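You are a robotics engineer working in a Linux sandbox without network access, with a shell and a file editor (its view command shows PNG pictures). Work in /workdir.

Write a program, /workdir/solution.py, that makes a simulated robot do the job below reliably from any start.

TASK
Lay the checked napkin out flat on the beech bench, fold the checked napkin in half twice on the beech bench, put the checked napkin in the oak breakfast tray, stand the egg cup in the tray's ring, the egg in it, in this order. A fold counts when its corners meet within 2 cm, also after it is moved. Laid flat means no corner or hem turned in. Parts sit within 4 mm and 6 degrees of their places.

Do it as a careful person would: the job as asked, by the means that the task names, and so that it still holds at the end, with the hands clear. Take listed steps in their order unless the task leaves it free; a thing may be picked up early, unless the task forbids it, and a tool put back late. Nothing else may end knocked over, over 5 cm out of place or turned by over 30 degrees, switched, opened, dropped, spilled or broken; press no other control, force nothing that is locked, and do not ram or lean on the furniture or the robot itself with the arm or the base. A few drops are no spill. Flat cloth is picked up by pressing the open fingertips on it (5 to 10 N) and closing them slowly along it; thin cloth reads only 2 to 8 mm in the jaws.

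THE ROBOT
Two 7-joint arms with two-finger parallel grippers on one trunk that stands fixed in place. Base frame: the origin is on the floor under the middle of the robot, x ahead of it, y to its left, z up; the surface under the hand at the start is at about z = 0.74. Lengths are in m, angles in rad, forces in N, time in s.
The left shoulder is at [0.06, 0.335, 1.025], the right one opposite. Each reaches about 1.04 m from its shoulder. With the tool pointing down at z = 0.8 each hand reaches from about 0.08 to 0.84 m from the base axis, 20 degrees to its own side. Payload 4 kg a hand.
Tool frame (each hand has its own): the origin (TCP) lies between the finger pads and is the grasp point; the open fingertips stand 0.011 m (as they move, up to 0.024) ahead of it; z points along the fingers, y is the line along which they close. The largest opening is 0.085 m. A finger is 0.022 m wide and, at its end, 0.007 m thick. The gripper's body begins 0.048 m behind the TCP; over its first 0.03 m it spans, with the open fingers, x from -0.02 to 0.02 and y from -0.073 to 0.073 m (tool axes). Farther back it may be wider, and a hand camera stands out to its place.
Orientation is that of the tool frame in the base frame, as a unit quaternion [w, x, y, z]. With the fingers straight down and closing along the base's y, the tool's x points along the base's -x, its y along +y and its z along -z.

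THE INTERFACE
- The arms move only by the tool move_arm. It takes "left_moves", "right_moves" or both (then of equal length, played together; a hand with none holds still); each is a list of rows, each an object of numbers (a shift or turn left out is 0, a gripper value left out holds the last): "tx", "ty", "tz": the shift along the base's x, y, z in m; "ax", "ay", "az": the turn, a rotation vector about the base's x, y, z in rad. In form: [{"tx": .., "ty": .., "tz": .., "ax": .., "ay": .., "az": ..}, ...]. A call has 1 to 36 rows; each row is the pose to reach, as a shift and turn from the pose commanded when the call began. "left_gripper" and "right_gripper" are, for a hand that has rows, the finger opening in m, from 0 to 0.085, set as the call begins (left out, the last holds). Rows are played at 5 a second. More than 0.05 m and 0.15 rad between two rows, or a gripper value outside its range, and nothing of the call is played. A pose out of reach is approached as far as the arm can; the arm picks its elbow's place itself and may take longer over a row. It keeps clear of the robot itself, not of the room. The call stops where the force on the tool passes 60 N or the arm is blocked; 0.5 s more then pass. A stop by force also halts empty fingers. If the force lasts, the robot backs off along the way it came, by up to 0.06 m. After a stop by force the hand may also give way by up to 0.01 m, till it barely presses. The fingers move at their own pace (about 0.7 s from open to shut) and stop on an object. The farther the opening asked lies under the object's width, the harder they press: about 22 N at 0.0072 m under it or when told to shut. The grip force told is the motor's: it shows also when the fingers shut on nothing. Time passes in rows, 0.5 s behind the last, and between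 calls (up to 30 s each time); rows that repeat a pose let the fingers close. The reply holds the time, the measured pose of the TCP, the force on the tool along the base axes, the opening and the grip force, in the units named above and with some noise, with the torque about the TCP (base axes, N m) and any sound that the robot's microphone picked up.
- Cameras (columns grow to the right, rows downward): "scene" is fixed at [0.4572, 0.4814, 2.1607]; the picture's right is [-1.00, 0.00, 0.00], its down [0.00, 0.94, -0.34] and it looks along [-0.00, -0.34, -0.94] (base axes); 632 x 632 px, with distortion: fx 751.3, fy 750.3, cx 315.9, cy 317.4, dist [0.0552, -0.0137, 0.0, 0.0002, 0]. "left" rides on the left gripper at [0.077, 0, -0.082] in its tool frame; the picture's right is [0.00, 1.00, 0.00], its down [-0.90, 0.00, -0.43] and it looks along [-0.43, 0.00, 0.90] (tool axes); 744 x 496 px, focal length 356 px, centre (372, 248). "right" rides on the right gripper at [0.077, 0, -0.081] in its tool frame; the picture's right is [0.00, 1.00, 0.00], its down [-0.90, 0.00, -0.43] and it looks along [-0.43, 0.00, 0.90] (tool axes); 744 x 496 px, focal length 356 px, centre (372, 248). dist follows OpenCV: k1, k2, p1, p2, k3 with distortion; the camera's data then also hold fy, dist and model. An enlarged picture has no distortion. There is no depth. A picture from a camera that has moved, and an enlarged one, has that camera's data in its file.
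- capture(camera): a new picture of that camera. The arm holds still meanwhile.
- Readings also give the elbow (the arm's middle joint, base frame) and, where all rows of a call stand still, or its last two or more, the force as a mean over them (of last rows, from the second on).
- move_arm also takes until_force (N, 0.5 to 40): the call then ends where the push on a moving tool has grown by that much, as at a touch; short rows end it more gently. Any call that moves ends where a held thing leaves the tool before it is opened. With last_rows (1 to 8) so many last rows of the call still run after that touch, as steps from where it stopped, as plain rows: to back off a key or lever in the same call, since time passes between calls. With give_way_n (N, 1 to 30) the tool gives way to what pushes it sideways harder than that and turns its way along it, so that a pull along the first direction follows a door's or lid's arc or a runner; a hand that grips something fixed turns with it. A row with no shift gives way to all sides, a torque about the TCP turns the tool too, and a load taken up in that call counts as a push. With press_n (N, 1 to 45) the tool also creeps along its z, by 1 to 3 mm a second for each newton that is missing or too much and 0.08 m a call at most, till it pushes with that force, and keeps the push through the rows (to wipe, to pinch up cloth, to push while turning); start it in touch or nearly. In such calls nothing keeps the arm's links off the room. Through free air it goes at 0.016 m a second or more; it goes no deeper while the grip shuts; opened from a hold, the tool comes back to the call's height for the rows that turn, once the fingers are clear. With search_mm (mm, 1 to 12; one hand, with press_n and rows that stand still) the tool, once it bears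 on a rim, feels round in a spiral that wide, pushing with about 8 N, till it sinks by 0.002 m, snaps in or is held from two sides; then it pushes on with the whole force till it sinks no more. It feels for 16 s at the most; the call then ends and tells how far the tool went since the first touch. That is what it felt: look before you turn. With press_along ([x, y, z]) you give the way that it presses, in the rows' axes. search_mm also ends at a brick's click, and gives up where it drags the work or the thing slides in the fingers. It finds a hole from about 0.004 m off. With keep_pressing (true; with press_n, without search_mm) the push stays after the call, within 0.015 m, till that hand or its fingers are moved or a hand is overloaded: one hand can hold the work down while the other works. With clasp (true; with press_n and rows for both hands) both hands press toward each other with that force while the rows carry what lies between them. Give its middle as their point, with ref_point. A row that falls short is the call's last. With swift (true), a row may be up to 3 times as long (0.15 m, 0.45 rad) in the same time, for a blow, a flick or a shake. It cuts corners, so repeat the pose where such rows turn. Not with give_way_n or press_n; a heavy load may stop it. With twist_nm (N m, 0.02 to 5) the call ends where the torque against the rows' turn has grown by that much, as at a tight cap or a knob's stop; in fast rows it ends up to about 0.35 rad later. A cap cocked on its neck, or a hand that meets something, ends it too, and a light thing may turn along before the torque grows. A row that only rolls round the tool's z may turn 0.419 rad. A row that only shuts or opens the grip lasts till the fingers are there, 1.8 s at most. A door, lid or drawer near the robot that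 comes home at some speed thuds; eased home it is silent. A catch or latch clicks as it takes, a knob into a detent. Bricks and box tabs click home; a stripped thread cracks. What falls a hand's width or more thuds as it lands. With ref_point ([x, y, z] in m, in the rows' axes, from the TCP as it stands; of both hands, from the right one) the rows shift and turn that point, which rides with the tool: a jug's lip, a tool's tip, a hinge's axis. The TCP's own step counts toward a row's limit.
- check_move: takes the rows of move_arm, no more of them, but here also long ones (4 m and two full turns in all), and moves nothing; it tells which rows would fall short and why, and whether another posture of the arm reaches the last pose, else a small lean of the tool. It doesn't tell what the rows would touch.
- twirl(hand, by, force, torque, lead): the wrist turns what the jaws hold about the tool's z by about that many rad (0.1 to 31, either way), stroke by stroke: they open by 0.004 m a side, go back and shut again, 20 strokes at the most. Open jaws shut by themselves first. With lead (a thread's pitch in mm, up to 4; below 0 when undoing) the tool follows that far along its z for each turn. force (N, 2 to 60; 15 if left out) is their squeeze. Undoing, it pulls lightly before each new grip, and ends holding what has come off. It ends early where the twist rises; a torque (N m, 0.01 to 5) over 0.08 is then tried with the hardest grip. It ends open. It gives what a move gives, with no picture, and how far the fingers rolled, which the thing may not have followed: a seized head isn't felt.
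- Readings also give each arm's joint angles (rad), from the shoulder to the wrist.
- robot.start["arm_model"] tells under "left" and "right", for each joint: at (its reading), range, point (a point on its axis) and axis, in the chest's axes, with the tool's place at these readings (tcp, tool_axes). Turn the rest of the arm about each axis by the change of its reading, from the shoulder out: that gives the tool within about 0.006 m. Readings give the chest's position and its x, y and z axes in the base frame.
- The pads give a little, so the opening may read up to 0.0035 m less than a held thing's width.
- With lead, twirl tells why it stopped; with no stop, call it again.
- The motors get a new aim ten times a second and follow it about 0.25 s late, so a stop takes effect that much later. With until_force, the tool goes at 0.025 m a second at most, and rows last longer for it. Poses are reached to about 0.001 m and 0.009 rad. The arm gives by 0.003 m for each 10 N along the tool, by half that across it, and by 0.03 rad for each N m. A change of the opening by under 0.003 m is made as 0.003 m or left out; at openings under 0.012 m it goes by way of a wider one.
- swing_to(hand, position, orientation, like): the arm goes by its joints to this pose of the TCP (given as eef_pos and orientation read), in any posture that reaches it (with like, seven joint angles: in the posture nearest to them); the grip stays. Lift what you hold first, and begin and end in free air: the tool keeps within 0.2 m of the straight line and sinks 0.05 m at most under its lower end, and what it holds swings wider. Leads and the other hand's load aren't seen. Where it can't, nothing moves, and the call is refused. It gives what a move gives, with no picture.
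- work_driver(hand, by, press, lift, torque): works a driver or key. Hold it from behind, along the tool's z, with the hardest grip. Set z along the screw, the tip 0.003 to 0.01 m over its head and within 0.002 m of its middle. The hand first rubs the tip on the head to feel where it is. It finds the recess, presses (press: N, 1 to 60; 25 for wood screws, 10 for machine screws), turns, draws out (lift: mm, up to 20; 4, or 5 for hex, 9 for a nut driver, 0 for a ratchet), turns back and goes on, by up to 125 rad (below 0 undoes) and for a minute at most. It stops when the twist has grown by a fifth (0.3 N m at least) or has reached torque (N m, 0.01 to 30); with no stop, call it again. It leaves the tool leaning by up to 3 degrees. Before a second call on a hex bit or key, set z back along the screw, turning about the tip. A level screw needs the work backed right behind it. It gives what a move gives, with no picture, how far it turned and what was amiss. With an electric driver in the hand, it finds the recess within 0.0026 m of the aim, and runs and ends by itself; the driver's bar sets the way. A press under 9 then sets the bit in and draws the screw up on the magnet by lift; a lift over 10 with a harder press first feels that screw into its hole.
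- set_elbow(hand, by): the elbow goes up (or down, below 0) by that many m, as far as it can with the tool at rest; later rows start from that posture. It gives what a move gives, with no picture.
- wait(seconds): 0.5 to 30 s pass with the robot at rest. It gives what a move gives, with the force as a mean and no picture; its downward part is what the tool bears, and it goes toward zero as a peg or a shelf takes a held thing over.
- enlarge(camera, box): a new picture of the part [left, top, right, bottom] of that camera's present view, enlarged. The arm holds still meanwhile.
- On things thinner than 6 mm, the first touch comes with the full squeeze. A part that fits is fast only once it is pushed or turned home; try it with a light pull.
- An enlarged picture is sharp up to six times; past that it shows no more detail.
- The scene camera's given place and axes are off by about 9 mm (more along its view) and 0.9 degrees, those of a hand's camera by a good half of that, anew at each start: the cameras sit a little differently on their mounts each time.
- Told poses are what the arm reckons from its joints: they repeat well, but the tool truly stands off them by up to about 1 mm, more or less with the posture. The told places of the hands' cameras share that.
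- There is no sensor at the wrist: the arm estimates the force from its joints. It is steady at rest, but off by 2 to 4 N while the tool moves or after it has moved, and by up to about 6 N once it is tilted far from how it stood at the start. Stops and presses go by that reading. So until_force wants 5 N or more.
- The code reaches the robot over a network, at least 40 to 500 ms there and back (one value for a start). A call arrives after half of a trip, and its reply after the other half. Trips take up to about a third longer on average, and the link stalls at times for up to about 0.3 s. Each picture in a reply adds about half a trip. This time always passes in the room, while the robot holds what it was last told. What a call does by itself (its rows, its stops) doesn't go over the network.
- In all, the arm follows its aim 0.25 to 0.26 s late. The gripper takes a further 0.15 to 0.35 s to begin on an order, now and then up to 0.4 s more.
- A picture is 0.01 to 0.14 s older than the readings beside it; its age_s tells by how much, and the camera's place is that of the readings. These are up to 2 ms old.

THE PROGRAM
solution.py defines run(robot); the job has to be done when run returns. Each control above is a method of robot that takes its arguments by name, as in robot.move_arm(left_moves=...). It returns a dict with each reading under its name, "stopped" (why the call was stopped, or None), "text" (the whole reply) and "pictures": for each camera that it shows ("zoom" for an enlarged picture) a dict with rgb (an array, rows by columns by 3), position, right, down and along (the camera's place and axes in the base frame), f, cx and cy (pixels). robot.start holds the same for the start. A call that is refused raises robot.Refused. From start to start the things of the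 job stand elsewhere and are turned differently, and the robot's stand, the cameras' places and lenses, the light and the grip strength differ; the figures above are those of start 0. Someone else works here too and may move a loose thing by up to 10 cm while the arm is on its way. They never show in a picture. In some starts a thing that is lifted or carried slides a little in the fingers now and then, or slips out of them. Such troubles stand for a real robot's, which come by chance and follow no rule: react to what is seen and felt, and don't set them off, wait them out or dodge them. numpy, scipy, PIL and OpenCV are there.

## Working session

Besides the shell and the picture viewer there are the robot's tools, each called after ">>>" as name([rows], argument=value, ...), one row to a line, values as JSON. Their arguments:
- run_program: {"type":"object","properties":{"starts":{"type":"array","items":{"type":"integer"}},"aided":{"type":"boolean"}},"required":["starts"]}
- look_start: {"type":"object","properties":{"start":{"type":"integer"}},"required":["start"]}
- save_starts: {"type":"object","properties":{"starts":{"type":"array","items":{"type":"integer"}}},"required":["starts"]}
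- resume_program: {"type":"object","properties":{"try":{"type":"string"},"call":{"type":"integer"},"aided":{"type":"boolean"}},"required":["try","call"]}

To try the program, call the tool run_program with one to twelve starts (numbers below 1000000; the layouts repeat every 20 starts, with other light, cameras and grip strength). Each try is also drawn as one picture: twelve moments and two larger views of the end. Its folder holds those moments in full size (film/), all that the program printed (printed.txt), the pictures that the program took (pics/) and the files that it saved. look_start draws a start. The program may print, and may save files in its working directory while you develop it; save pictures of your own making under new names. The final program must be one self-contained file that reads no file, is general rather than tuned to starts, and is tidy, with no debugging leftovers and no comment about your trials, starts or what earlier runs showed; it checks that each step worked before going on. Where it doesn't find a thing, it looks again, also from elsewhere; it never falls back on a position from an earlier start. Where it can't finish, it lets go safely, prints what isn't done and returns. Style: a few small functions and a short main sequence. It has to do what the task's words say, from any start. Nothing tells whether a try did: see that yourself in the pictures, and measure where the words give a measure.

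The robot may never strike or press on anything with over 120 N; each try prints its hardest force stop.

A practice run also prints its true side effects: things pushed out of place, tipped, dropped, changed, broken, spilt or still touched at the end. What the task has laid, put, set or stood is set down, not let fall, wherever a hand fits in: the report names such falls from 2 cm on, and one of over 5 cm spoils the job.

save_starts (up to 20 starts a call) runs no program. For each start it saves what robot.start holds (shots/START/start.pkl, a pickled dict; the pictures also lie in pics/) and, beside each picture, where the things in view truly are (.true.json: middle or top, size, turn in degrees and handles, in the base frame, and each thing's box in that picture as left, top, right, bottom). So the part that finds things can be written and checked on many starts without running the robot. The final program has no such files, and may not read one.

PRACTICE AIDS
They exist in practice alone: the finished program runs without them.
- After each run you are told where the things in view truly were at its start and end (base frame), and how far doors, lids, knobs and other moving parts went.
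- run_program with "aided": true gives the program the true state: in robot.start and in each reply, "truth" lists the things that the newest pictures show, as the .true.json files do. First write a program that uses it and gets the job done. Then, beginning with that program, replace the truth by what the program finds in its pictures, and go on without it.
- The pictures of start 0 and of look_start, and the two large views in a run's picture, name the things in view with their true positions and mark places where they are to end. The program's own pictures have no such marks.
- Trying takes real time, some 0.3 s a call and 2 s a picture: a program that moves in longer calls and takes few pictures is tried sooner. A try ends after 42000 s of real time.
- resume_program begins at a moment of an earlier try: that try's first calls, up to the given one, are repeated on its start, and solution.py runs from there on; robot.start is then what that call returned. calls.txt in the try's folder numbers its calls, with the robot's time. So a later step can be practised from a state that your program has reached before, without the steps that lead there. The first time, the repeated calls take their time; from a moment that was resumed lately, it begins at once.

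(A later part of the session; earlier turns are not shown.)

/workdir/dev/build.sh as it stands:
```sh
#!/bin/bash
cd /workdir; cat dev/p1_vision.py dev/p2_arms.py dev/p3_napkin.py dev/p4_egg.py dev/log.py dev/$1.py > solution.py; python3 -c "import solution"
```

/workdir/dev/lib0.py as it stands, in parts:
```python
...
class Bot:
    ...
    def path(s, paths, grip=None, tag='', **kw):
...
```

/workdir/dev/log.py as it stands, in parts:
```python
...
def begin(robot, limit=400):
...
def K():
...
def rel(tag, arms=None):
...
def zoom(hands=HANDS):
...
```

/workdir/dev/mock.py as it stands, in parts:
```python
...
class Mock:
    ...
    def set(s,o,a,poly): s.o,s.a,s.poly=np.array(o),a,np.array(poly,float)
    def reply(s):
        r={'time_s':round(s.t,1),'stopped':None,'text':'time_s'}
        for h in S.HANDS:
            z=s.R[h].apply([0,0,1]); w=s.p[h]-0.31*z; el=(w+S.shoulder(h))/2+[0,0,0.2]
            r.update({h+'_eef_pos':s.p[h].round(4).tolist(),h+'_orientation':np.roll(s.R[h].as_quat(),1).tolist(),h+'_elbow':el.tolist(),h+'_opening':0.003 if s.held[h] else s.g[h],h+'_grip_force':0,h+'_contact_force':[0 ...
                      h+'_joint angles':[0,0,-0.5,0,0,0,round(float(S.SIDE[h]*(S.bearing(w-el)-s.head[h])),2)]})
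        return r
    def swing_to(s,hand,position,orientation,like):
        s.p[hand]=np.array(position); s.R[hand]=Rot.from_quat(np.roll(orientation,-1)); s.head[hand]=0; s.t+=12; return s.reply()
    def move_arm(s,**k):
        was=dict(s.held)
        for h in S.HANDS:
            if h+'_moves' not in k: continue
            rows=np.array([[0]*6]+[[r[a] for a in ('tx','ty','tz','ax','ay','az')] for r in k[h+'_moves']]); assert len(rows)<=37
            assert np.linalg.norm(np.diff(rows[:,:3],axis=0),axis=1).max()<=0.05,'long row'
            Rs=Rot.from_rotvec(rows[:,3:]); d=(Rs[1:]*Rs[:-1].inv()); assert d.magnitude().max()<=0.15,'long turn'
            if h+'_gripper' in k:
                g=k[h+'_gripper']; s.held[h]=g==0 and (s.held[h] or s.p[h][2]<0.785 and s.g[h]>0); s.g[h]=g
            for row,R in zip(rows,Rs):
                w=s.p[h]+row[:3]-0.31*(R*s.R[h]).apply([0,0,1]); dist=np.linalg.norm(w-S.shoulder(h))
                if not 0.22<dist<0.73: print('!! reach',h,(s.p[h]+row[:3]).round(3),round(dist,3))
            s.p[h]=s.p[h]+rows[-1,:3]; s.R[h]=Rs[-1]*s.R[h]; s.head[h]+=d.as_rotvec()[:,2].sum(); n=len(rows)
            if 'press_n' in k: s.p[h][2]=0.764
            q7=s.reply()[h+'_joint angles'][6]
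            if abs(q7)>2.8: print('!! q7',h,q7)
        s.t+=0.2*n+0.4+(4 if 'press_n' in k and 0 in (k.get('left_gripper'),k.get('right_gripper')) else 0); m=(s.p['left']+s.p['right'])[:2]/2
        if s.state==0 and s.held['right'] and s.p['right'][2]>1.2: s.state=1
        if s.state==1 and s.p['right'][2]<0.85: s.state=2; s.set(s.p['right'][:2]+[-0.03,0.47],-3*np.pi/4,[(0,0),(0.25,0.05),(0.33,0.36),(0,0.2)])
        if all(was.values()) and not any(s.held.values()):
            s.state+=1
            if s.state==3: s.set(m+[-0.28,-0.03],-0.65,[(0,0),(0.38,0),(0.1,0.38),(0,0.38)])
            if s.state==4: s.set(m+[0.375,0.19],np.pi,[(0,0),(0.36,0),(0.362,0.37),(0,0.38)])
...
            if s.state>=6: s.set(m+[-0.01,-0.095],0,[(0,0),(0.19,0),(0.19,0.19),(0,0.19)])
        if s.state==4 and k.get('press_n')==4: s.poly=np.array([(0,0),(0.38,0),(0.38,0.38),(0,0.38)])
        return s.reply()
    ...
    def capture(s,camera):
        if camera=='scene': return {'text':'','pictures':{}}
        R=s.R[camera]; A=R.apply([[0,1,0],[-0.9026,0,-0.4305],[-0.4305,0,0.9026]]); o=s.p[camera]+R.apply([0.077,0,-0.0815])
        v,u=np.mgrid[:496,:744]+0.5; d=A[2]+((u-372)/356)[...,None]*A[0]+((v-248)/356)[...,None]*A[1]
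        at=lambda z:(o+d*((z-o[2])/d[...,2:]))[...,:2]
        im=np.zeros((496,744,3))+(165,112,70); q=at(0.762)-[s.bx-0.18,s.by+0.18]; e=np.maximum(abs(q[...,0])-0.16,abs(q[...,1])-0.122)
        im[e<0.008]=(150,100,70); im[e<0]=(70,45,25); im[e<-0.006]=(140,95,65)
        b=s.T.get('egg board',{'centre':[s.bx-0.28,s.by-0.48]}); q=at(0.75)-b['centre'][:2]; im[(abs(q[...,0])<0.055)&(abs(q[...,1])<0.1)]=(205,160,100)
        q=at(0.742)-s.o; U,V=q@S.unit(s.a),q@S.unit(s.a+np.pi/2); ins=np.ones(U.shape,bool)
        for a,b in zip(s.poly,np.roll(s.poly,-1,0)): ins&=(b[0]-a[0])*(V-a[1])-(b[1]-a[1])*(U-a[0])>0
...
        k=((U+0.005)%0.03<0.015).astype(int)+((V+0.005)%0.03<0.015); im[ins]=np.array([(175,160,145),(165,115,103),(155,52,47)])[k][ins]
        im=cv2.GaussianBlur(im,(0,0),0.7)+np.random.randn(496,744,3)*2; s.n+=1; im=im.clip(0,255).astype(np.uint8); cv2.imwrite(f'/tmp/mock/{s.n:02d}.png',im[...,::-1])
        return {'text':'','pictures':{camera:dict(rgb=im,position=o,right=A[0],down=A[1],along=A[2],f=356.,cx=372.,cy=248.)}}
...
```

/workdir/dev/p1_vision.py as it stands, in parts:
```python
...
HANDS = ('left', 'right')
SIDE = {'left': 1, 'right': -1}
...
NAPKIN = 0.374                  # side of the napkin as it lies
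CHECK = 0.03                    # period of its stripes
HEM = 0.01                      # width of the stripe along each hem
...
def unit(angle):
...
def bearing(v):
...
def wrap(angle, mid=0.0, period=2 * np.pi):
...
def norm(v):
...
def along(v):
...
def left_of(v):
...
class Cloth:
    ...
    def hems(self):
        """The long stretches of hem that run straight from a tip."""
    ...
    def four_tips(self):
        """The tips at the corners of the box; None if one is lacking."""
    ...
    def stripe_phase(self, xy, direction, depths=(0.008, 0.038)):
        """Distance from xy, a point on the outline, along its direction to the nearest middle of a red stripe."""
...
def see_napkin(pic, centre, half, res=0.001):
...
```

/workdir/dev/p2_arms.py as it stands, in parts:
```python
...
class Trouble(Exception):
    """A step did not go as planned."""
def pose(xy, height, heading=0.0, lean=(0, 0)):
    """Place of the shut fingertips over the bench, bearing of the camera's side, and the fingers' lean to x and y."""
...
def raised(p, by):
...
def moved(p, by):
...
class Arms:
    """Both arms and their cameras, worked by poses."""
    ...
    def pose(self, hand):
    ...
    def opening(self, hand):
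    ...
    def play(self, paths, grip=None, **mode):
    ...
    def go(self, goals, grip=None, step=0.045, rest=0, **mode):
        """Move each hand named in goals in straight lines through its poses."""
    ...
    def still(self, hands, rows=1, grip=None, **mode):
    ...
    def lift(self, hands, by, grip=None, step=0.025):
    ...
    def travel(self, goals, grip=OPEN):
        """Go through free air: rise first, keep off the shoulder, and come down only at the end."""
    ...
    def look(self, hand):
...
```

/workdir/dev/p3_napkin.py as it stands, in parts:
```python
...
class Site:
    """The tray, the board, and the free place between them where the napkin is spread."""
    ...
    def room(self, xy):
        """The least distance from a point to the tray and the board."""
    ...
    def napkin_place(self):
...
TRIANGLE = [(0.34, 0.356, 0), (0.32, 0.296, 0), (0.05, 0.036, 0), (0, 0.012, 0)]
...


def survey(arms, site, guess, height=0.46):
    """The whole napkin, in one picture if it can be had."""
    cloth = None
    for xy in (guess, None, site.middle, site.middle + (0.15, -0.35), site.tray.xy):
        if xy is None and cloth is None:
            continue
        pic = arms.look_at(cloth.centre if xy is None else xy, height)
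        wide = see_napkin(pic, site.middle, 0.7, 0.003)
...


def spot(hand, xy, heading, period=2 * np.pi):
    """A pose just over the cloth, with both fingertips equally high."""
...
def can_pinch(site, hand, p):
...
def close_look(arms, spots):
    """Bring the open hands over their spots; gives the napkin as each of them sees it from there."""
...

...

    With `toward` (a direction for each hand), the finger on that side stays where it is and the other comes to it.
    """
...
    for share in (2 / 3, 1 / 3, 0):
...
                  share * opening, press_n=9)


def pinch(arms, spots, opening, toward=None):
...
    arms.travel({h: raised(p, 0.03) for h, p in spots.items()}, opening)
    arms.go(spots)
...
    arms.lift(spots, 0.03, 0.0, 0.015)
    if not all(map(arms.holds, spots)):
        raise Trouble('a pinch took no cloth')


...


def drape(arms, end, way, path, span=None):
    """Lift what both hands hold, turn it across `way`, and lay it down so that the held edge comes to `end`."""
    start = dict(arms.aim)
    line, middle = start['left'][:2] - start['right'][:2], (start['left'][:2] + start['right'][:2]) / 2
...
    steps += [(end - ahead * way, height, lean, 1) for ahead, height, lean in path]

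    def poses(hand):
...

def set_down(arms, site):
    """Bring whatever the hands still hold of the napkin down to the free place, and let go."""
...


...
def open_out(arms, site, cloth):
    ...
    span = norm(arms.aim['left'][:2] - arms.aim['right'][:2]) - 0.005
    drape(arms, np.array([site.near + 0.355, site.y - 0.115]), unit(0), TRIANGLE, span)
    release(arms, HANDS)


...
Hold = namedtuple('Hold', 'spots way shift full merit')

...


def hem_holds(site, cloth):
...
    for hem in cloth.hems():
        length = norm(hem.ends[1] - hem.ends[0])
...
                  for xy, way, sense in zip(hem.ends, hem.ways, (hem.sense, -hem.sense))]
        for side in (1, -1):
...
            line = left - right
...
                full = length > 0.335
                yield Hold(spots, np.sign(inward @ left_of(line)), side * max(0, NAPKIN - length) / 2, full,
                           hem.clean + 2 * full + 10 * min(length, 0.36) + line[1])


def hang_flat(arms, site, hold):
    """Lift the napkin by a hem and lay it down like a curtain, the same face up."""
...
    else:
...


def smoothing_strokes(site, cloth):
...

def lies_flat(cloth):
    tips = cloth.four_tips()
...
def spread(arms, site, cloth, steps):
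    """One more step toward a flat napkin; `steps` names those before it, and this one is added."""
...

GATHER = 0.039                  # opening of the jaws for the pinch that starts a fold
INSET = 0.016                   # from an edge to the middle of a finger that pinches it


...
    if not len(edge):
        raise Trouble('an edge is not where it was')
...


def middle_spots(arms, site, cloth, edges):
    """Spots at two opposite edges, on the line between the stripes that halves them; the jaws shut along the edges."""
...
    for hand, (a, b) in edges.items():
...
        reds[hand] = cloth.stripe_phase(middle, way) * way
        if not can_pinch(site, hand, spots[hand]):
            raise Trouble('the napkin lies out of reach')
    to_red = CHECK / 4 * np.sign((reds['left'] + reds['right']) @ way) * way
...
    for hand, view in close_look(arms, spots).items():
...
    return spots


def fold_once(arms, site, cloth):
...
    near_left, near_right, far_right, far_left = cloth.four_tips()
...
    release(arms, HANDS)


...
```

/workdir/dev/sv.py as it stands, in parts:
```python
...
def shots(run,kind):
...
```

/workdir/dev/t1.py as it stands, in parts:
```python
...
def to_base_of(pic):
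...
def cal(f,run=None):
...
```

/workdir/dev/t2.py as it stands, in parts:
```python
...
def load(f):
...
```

```bash
cd /workdir; cp dev/p3_napkin.py dev/p3_v2.py; python3 - <<'E'
s=open('dev/p3_napkin.py').read()
def sub(a,b,new):
    global s
    i=s.index(a); j=s.index(b,i) if b else len(s); s=s[:i]+new+s[j:]
sub("CURTAIN = np","def survey",'''CURTAIN = np.array([(0.43, 0.39, -0.75), (0.425, 0.36, -0.75), (0.35, 0.315, -0.6), (0.09, 0.065, -0.1), (0.02, 0.02, 0)])
HALVES = np.array([(0.27, 0.215, 0), (0.27, 0.176, 0), (0.18, 0.141, -0.1), (0.085, 0.086, -0.2), (0.005, 0.016, -0.4), (0, 0.006, -0.4)])
SHORT = np.array([(0.205, 0.225, 0), (0.205, 0.176, 0), (0.155, 0.143, -0.1), (0.075, 0.078, -0.2), (0.005, 0.016, -0.4), (0, 0.006, -0.4)])


''')
sub("def pinch(","def set_down",'''def shut(arms, hands, opening, toward=None):
    """Shut the jaws slowly while they press on the cloth.

    With `toward` (a direction for each hand), the finger on that side stays where it is and the other comes to it.
    """
    arms.still(hands, 4, press_n=9)
    for share in (2 / 3, 1 / 3, 0):
        arms.play({h: [moved(arms.aim[h], s * opening * toward[h]) for s in (1 / 12, 1 / 6)] if toward else [arms.aim[h]] for h in hands},
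                  share * opening, press_n=9)


def pinch(arms, spots, opening, toward=None):
    """Gather the cloth between the fingertips and lift it a little."""
    arms.travel({h: raised(p, 0.03) for h, p in spots.items()}, opening)
    arms.go(spots)
    shut(arms, spots, opening, toward)
    arms.lift(spots, 0.03, 0.0, 0.015)
    if not all(map(arms.holds, spots)):
        raise Trouble('a pinch took no cloth')


def unpinch(arms, opening, outward):
    """Open the jaws while they press, which draws the gathered cloth flat again, each hand going its way outward."""
    arms.still(HANDS, 4, press_n=6)
    for share in (1 / 2, 1):
        arms.play({h: [moved(arms.aim[h], s * opening * outward[h]) for s in (0, 1 / 8, 1 / 4)] for h in HANDS}, share * opening, press_n=6)
    arms.lift(HANDS, 0.05)


def drape(arms, end, way, path, span=None):
    """Lift what both hands hold, turn it across `way`, and lay it down so that the held edge comes to `end`."""
    start = dict(arms.aim)
    line, middle = start['left'][:2] - start['right'][:2], (start['left'][:2] + start['right'][:2]) / 2
    turn = wrap(bearing(left_of(way)) - bearing(line), 0, np.pi)
    top, (_, peak, tilt) = end - path[0][0] * way, path[0]
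    rising = [(0, 0.3), (0, 0.9), (0.1, 1)] if span is None else [(0.1, 0.37), (0.4, 0.66), (0.7, 0.85)]
    steps = [(middle + s * (top - middle), up * peak, s * tilt, s) for s, up in rising]
    steps += [(end - ahead * way, height, lean, 1) for ahead, height, lean in path]

    def poses(hand):
        splay = start[hand][4:] @ along(line) if norm(line) < 0.22 else 0
        for xy, height, lean, share in steps:
            across = unit(bearing(line) + share * turn)
            half = (norm(line) + share * ((span or norm(line)) - norm(line))) / 2
            yield pose(xy + SIDE[hand] * half * across, height, start[hand][3] + share * turn, lean * way + splay * across)
    arms.go({h: list(poses(h))[:4] for h in HANDS}, step=0.04, rest=3)
    if not all(map(arms.holds, HANDS)):
        raise Trouble('the napkin slipped')
    arms.go({h: list(poses(h))[4:] for h in HANDS}, step=0.03)


def release(arms, hands):
    arms.still(hands, 1, 0.04)
    arms.lift(hands, 0.05)


''')
s=s.replace("unit(0), TRIANGLE, span)\n","unit(0), TRIANGLE, span)\n    release(arms, HANDS)\n")
sub("def hem_holds","def lies_flat",'''V = dict(pinch='across', end='press', bare=0.007, roll=0.25)
NIP = 0.032                     # opening of the jaws for the pinch at a corner


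def hem_holds(site, cloth):
    """The ways in which both hands can take a hem near its ends."""
    for hem in cloth.hems():
        length = norm(hem.ends[1] - hem.ends[0])
        a, b, turn = {'across': (0.013, 0.028, 0), 'diag': (0.0215, 0.0215, np.pi / 4), 'along': (0.028, 0.013, np.pi / 2)}[V['pinch']]
        places = [(xy + a * sense * way + b * left_of(way), bearing(sense * way) - sense * turn + np.pi * (length < 0.27), left_of(way))
                  for xy, way, sense in zip(hem.ends, hem.ways, (hem.sense, -hem.sense))]
        for side in (1, -1):
            (left, _, inward), (right, _, _) = places[::side]
            line = left - right
            spots = {h: spot(h, xy, heading, 2 * np.pi if turn < 1 else np.pi) for h, (xy, heading, _) in zip(HANDS, places[::side])}
            if line[1] > 0.01 and all(can_pinch(site, h, p) for h, p in spots.items()):
                full = length > 0.335
                yield Hold(spots, np.sign(inward @ left_of(line)), side * max(0, NAPKIN - length) / 2, full,
                           hem.clean + 2 * full + 10 * min(length, 0.36) + line[1])


def hang_flat(arms, site, hold):
    """Lift the napkin by a hem and lay it down like a curtain, the same face up."""
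    pinch(arms, hold.spots, NIP)
    span = norm(hold.spots['left'][:2] - hold.spots['right'][:2]) - {'across': 0.003, 'diag': 0.024, 'along': 0.032}[V['pinch']]
    way = np.array([hold.way, 0])
    drape(arms, site.middle + (NAPKIN / 2 - 0.03) * way + (0, hold.shift), way, CURTAIN * [1, 1, hold.way < 0], span)
    jaws = {h: left_of(unit(arms.aim[h][3])) for h in HANDS}
    outward = {h: jaws[h] * np.sign(jaws[h] @ (way + (0, SIDE[h]))) for h in HANDS}
    ends = {h: pose(arms.aim[h][:2] + 0.02 * way, 0.003, arms.aim[h][3]) for h in HANDS}
    if V['end'] == 'press':
        arms.go({h: [raised(moved(p, 0.012 * way), 0.012), moved(p, 0.012 * (way - outward[h]))] for h, p in ends.items()}, step=0.015)
        unpinch(arms, NIP + 0.008, outward)
    else:
        arms.go({h: p + np.r_[0, 0, 0.007, 0, 0.6 * outward[h]] for h, p in ends.items()})
        arms.still(HANDS, 1, 0.014)
        arms.go({h: raised(moved(arms.aim[h], -0.03 * outward[h]), 0.035) for h in HANDS}, step=0.015)


def smoothing_strokes(site, cloth):
    """For a napkin that lies nearly flat: strokes that bring its two worst corners to where they belong.

    Each first goes inward, which rolls out a hem that is turned under, and then outward, which draws the cloth flat.
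    """
    tips = cloth.four_tips()
    if not tips or cloth.area < 0.85 * NAPKIN ** 2:
        return None
    a, b, c, d = max((tips, tips[2:] + tips[:2]), key=lambda t: t[2].match + t[3].match + 20 * norm(t[2].xy - t[3].xy))
    if min(c.match, d.match) < 0.55 or norm(c.xy - d.xy) < 0.965 * NAPKIN:
        return None
    way = along(d.xy - c.xy)
    strokes = {}
    for hand, (tip, mate, sideways) in zip(HANDS, sorted([(a, d, -way), (b, c, way)], key=lambda t: -t[0].xy[1])):
        inward = np.array([sideways, -left_of(way)])
        corner = mate.xy + NAPKIN * left_of(way)
        lack = inward @ (tip.xy - corner)
        start = tip.xy + (0.008, 0.008) @ inward
        turn = start + np.clip(2.4 * (lack - 0.003), 0, 0.055) @ inward
        end = corner + (0.005, 0.005) @ inward
        strokes[hand] = [spot(hand, xy, bearing(way), np.pi) for xy in (start, turn, end)]
        if norm(lack) > 0.075 or min(site.room(start), site.room(end)) < 0.014:
            return None
    return strokes


def smooth(arms, strokes):
    arms.travel({h: raised(s[0], 0.03) for h, s in strokes.items()}, 0.0)
    arms.go({h: s[0] for h, s in strokes.items()})
    arms.still(strokes, 3, press_n=4)
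    arms.go({h: [moved(arms.aim[h], p - s[0]) for p in (s[1], s[1], s[2])] for h, s in strokes.items()}, step=0.012, press_n=4)
    arms.lift(strokes, 0.05)


''')
sub("GATHER = ",None,'''GATHER = 0.039                  # opening of the jaws for the pinch that starts a fold
INSET = 0.016                   # from an edge to the middle of a finger that pinches it


def edge_near(view, xy, inward):
    """The point of the outline that lies from xy along `inward`."""
    edge = view.edge[norm(view.edge - xy) < 0.032]
    if not len(edge):
        raise Trouble('an edge is not where it was')
    return xy + np.median((edge - xy) @ inward) * inward


def middle_spots(arms, site, cloth, edges):
    """Spots at two opposite edges, on the line between the stripes that halves them; the jaws shut along the edges."""
    spots, reds, ways = {}, {}, {h: along(b.xy - a.xy) for h, (a, b) in edges.items()}
    near = norm(edges['left'][0].xy - edges['right'][1].xy) < 0.25
    for hand, (a, b) in edges.items():
        way, middle = ways[hand], (a.xy + b.xy) / 2
        spots[hand] = spot(hand, middle + INSET * left_of(way), bearing(-left_of(way)), np.pi * (1 + near))
        reds[hand] = cloth.stripe_phase(middle, way) * way
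        if not can_pinch(site, hand, spots[hand]):
            raise Trouble('the napkin lies out of reach')
    to_red = CHECK / 4 * np.sign((reds['left'] + reds['right']) @ way) * way
    spots = {h: moved(p, reds[h] - to_red) + np.r_[0, 0, 0, 0, 0.06 * near * left_of(ways[h])] for h, p in spots.items()}
    for hand, view in close_look(arms, spots).items():
        way, inward = ways[hand], left_of(ways[hand])
        xy = edge_near(view, spots[hand][:2], inward)
        spots[hand][:2] = xy + view.stripe_phase(xy + to_red, way) * way + INSET * inward
    return spots


def fold_once(arms, site, cloth):
    """Lift the flat napkin by the middles of its near and far hems and lay it down doubled, the fold to the left."""
    near_left, near_right, far_right, far_left = cloth.four_tips()
    near, far = HANDS if site.y > 0 else HANDS[::-1]
    pinch(arms, middle_spots(arms, site, cloth, {near: (near_left, near_right), far: (far_right, far_left)}), GATHER)
    drape(arms, site.middle + (0, 0.12), unit(np.pi / 2), HALVES)
    release(arms, HANDS)


def bare_lower_hem(arms, fold, hem, inward):
    """Slide the upper layer back with the left hand till the lower hem shows. Gives the middle of that hem."""
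    upper = pose(fold[:2] - 0.06 * inward, 0.007, fold[3], -0.3 * inward)
    arms.go({'left': raised(upper, 0.03), 'right': raised(moved(hem, -0.035 * inward), 0.06)})
    arms.go({'left': upper}, GATHER)
    arms.still(['left'], 3, press_n=4)
    bare = -0.002
    for _ in range(4):
        arms.go({'left': moved(arms.aim['left'], (V['bare'] - bare + 0.001) * inward)}, step=0.005, press_n=4, keep_pressing=True)
        view = see_napkin(arms.look('right'), hem[:2], 0.11)
        if view is None:
            raise Trouble('the napkin is not where it was')
        xy = edge_near(view, hem[:2], inward)
        bare = wrap(view.stripe_phase(xy + 0.03 * inward, inward, (-0.03, 0.03)) + 0.03 - HEM - CHECK / 4, 0.0055, CHECK / 2)
        print('bare', round(bare * 1000, 1), 'edge', round(((xy - hem[:2]) @ inward + INSET) * 1000, 1), end=' ')
        if bare > V['bare'] - 0.002:
            return xy
    raise Trouble('the lower hem does not show')


def fold_again(arms, site, cloth):
    """Lift the doubled napkin by the middles of its fold and of its hems, and lay it down doubled again.

    A pinch at the open side would take only the upper layer. So the right hand leans, to press on the lower one alone.
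    """
    near_left, near_right, far_right, far_left = cloth.four_tips()
    spots = middle_spots(arms, site, cloth, {'left': (far_left, near_left), 'right': (near_right, far_right)})
    fold, hem = spots['left'], spots['right']
    inward = along(fold[:2] - hem[:2])
    K0 = K()
    hem = pose(bare_lower_hem(arms, fold, hem, inward) + 0.013 * inward, 0.004 + 0.011 * V['roll'], hem[3], V['roll'] * inward)
    arms.go({'right': [raised(hem, 0.02), hem]}, GATHER, step=0.025)
    arms.still(['right'], 4, press_n=9, keep_pressing=True)
    arms.go({'left': [raised(arms.aim['left'], 0.025), raised(fold, 0.025), fold]})
    shut(arms, HANDS, GATHER)
    arms.lift(HANDS, 0.02, 0.0, 0.015)
    zoom(); print('\\n   up', str(((K() - K0)[:, :2] * 1000).round().astype(int).tolist()).replace(', ', ' '), [arms.opening(h) for h in HANDS])
    if not all(map(arms.holds, HANDS)) or arms.opening('right') < 0.0023:
        arms.go({'left': fold, 'right': hem})
        unpinch(arms, GATHER + 0.004, {h: 0 * inward for h in HANDS})
        raise Trouble('the pinch took one layer only')
    drape(arms, np.array([site.near + 0.06, site.y + 0.04]), unit(np.pi), HALVES * [1, 1, 0])
    holds = dict(arms.aim)
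    release(arms, HANDS)
    return holds


def lies_folded(cloth, size, slack):
    """Whether the napkin fills a rectangle of this size, with at most `slack` sticking out."""
    box = cloth.box()
    sides = norm(box[[3, 1]] - box[0])
    excess = sides - size
    return cloth.whole and excess.max() < slack and excess.min() > -0.03 and cloth.area > 0.9 * sides.prod()
''')
open('dev/p3_napkin.py','w').write(s)
E
cat > dev/x10.py <<'E'

def retake(arms, holds, v):
    way = unit(np.pi); o = 0.036
    arms.travel({h: raised(p, 0.07) for h, p in holds.items()}); zoom()
    if v == 0:
        arms.go({h: raised(p, 0.03) for h, p in holds.items()}, o); arms.go({h: raised(p, -0.001) for h, p in holds.items()}, step=0.015)
        for g in (0.018, 0): arms.still(HANDS, 1, g)
    else:
        spots = {h: moved(p, 0.008 * way) - [0, 0, 0.001, 0, *(0.12 * way)] for h, p in holds.items()}
        arms.go({h: raised(p, 0.03) for h, p in spots.items()}, o); arms.go(spots, step=0.015)
        shut(arms, HANDS, o, {h: -way for h in HANDS})
    arms.lift(HANDS, 0.02, 0.0, 0.01); zoom(); rel(f'retaken {v}', arms)
    if not all(map(arms.holds, HANDS)): raise Trouble('missed')

def spreadness(tag, cloth):
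    k = K(); b = cloth.box(); s = norm(b[[3, 1]] - b[0])
    pairs = sorted(norm(k[:, None] - k)[np.triu_indices(4, 1)] * 1000)
    print(f'  {tag} box {(s * 1000).round()} fill {cloth.area / s.prod():.2f} at {b.mean(0).round(3)} pairs {np.round(pairs[:2] if pairs[-1] > 200 else pairs[-1:]).astype(int).tolist()}', str(((k - k.mean(0)) * 1000).round().astype(int).tolist()).replace(', ', ' '), R.truth['checked napkin']['top_z'])

def run(robot):
    arms = Arms(begin(robot, 370)); site = Site(arms)
    L = [80, 81, 82, 89, 90, 94, 87, 102, 114, 101, 110, 100]; k = L.index(START) if START in L else 0
    V['pinch'], V['end'] = [('across', 'press'), ('across', 'lean'), ('diag', 'press'), ('along', 'press')][k % 4]
    V['bare'], V['roll'] = [(0.007, 0.25), (0.009, 0.2), (0.006, 0.3)][k % 3]
    print('variant', *V.values())
    folds, steps, view, n = 0, [], (np.array([0.6, site.y - 0.3]), 0.46), k // 2
    try:
        while True:
            cloth = survey(arms, site, *view)
            if folds: spreadness(f'FOLD {folds}', cloth)
            try:
                if folds >= 2:
                    if norm(K()[:, None] - K()).max() > 0.07: return
                    n += 1; retake(arms, holds, n % 2); folds += 1
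                    if folds % 2:
                        ahead = -unit(site.tray.turn); end = site.napkin_place() + 0.072 * ahead; view = (site.napkin_place(), 0.24)
                        drape(arms, end, ahead, SHORT * [1, 1, 0] + [0, 0.006, 0])
                    else:
                        view = ((site.near + 0.14, site.y + 0.04), 0.24)
                        drape(arms, np.array([site.near + 0.06, site.y + 0.04]), unit(np.pi), HALVES * [1, 1, 0] + [0, 0.0, 0])
                    holds = dict(arms.aim); release(arms, HANDS)
                elif folds == 1 and lies_folded(cloth, (NAPKIN, NAPKIN / 2), 0.02) and cloth.four_tips():
                    holds = fold_again(arms, site, cloth); folds, view = 2, ((site.near + 0.14, site.y + 0.04), 0.24)
                elif lies_flat(cloth):
                    folds, view = 1, (site.middle + (0, 0.03), 0.36); fold_once(arms, site, cloth)
                else:
                    folds, view = 0, (site.middle, 0.46); spread(arms, site, cloth, steps); print('  ', steps[-1])
            except Trouble as trouble:
                print('TROUBLE', trouble); set_down(arms, site)
                if folds >= 2: return
    except (Trouble, SystemError) as e: print('END', e)
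E
python3 - <<'E'
s=open('/workdir/dev/mock.py').read()
s=s.replace("if s.state==5: s.set(m+[-0.19,-0.19],0,[(0,0),(0.19,0),(0.19,0.38),(0,0.38)])","if s.state==5: s.set(m+[-0.19,-0.19],0,[(0,0),(0.38,0),(0.38,0.19),(0,0.19)])")
s=s.replace("if s.state==6: s.set(m+[-0.095,-0.19],0,","if s.state>=6: s.set(m+[-0.01,-0.095],0,")
s=s.replace("0.002 if s.held[h]","0.003 if s.held[h]")
i=s.index("        if s.state>=6 and was"); s=s[:i]+s[s.index("        return s.reply()",i):]
s=s.replace("        k=((U+0.005)","        if s.state==5 and s.p['left'][2]<0.78: V=V-0.008\n        k=((U+0.005)")
open('/workdir/dev/mock.py','w').write(s)
E
dev/build.sh x10; python3 dev/mock.py 1 2>&1 | cut -c1-200 | tail -40
```

```text
variant across press 0.007 0.25
[6] t=11 seen 0.17    corner
[31] t=66 seen 0.65    hem
[47] t=101 seen 0.97 m0.32 [369 362 380 360] h-0.38    smooth
[54] t=115 seen 1.04 m0.95 [381 381 380 382] h0.97 [70] t=145 seen 0.51   FOLD 1 box [380. 191.] fill 0.99 at [0.517 0.104] pairs [0] [[0 0 0] [0 0 0] [0 0 0] [0 0 0]] 0
bare 8.5 edge -0.5 
   up [[0 0] [0 0] [0 0] [0 0]] [0.003, 0.003]
[94] t=179 seen 0.26   FOLD 2 box [191. 191.] fill 0.99 at [0.481 0.113] pairs [0] [[0 0 0] [0 0 0] [0 0 0] [0 0 0]] 0
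[106] retaken 1 [0, 0, 0] [[0 0 0] [0 0 0] [0 0 0] [0 0 0]] max 0 0 0 [0.003, 0.003]
[112] t=210 seen 0.26   FOLD 3 box [190. 191.] fill 0.99 at [0.557 0.417] pairs [0] [[0 0 0] [0 0 0] [0 0 0] [0 0 0]] 0
[122] retaken 0 [0, 0, 0] [[0 0 0] [0 0 0] [0 0 0] [0 0 0]] max 0 0 0 [0.003, 0.003]
[128] t=234 seen 0.26   FOLD 4 box [191. 191.] fill 0.99 at [0.481 0.112] pairs [0] [[0 0 0] [0 0 0] [0 0 0] [0 0 0]] 0
[140] retaken 1 [0, 0, 0] [[0 0 0] [0 0 0] [0 0 0] [0 0 0]] max 0 0 0 [0.003, 0.003]
[146] t=265 seen 0.26   FOLD 5 box [191. 191.] fill 0.99 at [0.557 0.417] pairs [0] [[0 0 0] [0 0 0] [0 0 0] [0 0 0]] 0
[156] retaken 0 [0, 0, 0] [[0 0 0] [0 0 0] [0 0 0] [0 0 0]] max 0 0 0 [0.003, 0.003]
[162] t=289 seen 0.26   FOLD 6 box [191. 191.] fill 0.99 at [0.48  0.112] pairs [0] [[0 0 0] [0 0 0] [0 0 0] [0 0 0]] 0
[174] retaken 1 [0, 0, 0] [[0 0 0] [0 0 0] [0 0 0] [0 0 0]] max 0 0 0 [0.003, 0.003]
[180] t=320 seen 0.26   FOLD 7 box [191. 191.] fill 0.99 at [0.557 0.417] pairs [0] [[0 0 0] [0 0 0] [0 0 0] [0 0 0]] 0
[190] retaken 0 [0, 0, 0] [[0 0 0] [0 0 0] [0 0 0] [0 0 0]] max 0 0 0 [0.003, 0.003]
[196] t=344 seen 0.26   FOLD 8 box [191. 191.] fill 0.99 at [0.481 0.112] pairs [0] [[0 0 0] [0 0 0] [0 0 0] [0 0 0]] 0
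[208] retaken 1 [0, 0, 0] [[0 0 0] [0 0 0] [0 0 0] [0 0 0]] max 0 0 0 [0.003, 0.003]
END time limit
real 8
```

```bash
cd /workdir; cat > dev/t4.py <<'E'
import sys; sys.path.insert(0,'/workdir/dev')
from sv import *
for run in ['064_start%d'%k for k in (60,61,62,68,69,70)]:
    S=shots(run,'middle_spots')
    for j,(f,n,K) in enumerate(S):
        p=cal(f); tb=to_base_of(load(f)); xy=tb(np.array([0,0,0.13]))[:2]
        v=see_napkin(p,xy,0.13); e=v.edge[norm(v.edge-xy)<0.032]
        way=along(np.linalg.svd(e-e.mean(0))[2][0]); inward=left_of(way); inward*=np.sign(inward@(xy-e.mean(0)))
        q=xy+np.median((e-xy)@inward)*inward
        out=[wrap(v.stripe_phase(q+D*inward,inward,(-0.03,0.03))+D-HEM-CHECK/4,0.0,CHECK/2)*1000 for D in (0.03,0.06,0.09)]
        print(run,j,np.round(out,1), (K[:,0]*1000).round() if j==3 else '')
E
python3 dev/t4.py
```

```text
064_start60 0 [-0.1 -1.  -1.6] 
064_start60 1 [-1.  -1.6 -2.6] 
064_start60 2 [3.9 3.5 2.8] 
064_start60 3 [-0.2 -0.6 -1. ] [471. 467. 465. 470.]
064_start61 0 [-0.4 -0.8 -1.3] 
064_start61 1 [-0.5 -1.2 -1.4] 
064_start61 2 [4.1 4.  3.7] 
064_start61 3 [-0.2 -0.5 -0.5] [462. 458. 458. 463.]
064_start62 0 [-1.3 -3.2 -4.9] 
064_start62 1 [-0.9 -1.3 -1.8] 
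064_start62 2 [3.5 3.7 2.7] 
064_start62 3 [0.7 0.4 1.2] [363. 364. 365. 364.]
064_start68 0 [ 0.6 -1.2 -1.8] 
064_start68 1 [-0.1 -0.5 -1. ] 
064_start68 2 [3.8 3.6 3.7] 
064_start68 3 [-0.2 -0.4 -0.1] [362. 360. 361. 363.]
064_start69 0 [ 0.1 -0.8 -1.2] 
064_start69 1 [-0.6 -0.9 -0.9] 
064_start69 2 [4.5 4.5 4.3] 
064_start69 3 [-0.4 -0.8 -0.7] [410. 409. 407. 408.]
064_start70 0 [-0.2 -1.1 -1.9] 
064_start70 1 [-0.5 -0.8 -2.2] 
064_start70 2 [4.2 3.9 3.4] 
064_start70 3 [-0.5 -0.9 -1. ] [466. 462. 462. 464.]
```

```bash
cd /workdir; ls; ls dev; wc -l solution.py dev/p*.py dev/x10.py; cat dev/build.sh
```

```text
__pycache__
dev
pics
runs
shots
solution.py
start0
act1.py
build.sh
cal.py
crop.py
e1.py
e10.py
e11.py
e2.py
e3.py
e4.py
e5.py
e6.py
e7.py
e8.py
e9.py
ids.py
kin.py
last.sh
ld.py
lib0.py
lib1.py
lock
log.py
m.py
mock.py
p1_vision.py
p2_arms.py
p3_napkin.py
p3_old.py
p3_v2.py
p4_egg.py
sv.py
t1.py
t2.py
t3.py
t4.py
tops.py
vis.py
x1.py
x10.py
x2.py
x3.py
x4.py
x5.py
x6.py
x7.py
x8.py
x9.py
  1188 solution.py
   359 dev/p1_vision.py
   161 dev/p2_arms.py
   403 dev/p3_napkin.py
   325 dev/p3_old.py
   343 dev/p3_v2.py
   132 dev/p4_egg.py
    51 dev/x10.py
  2962 total
#!/bin/bash
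cd /workdir; cat dev/p1_vision.py dev/p2_arms.py dev/p3_napkin.py dev/p4_egg.py dev/log.py dev/$1.py > solution.py; python3 -c "import solution"
```

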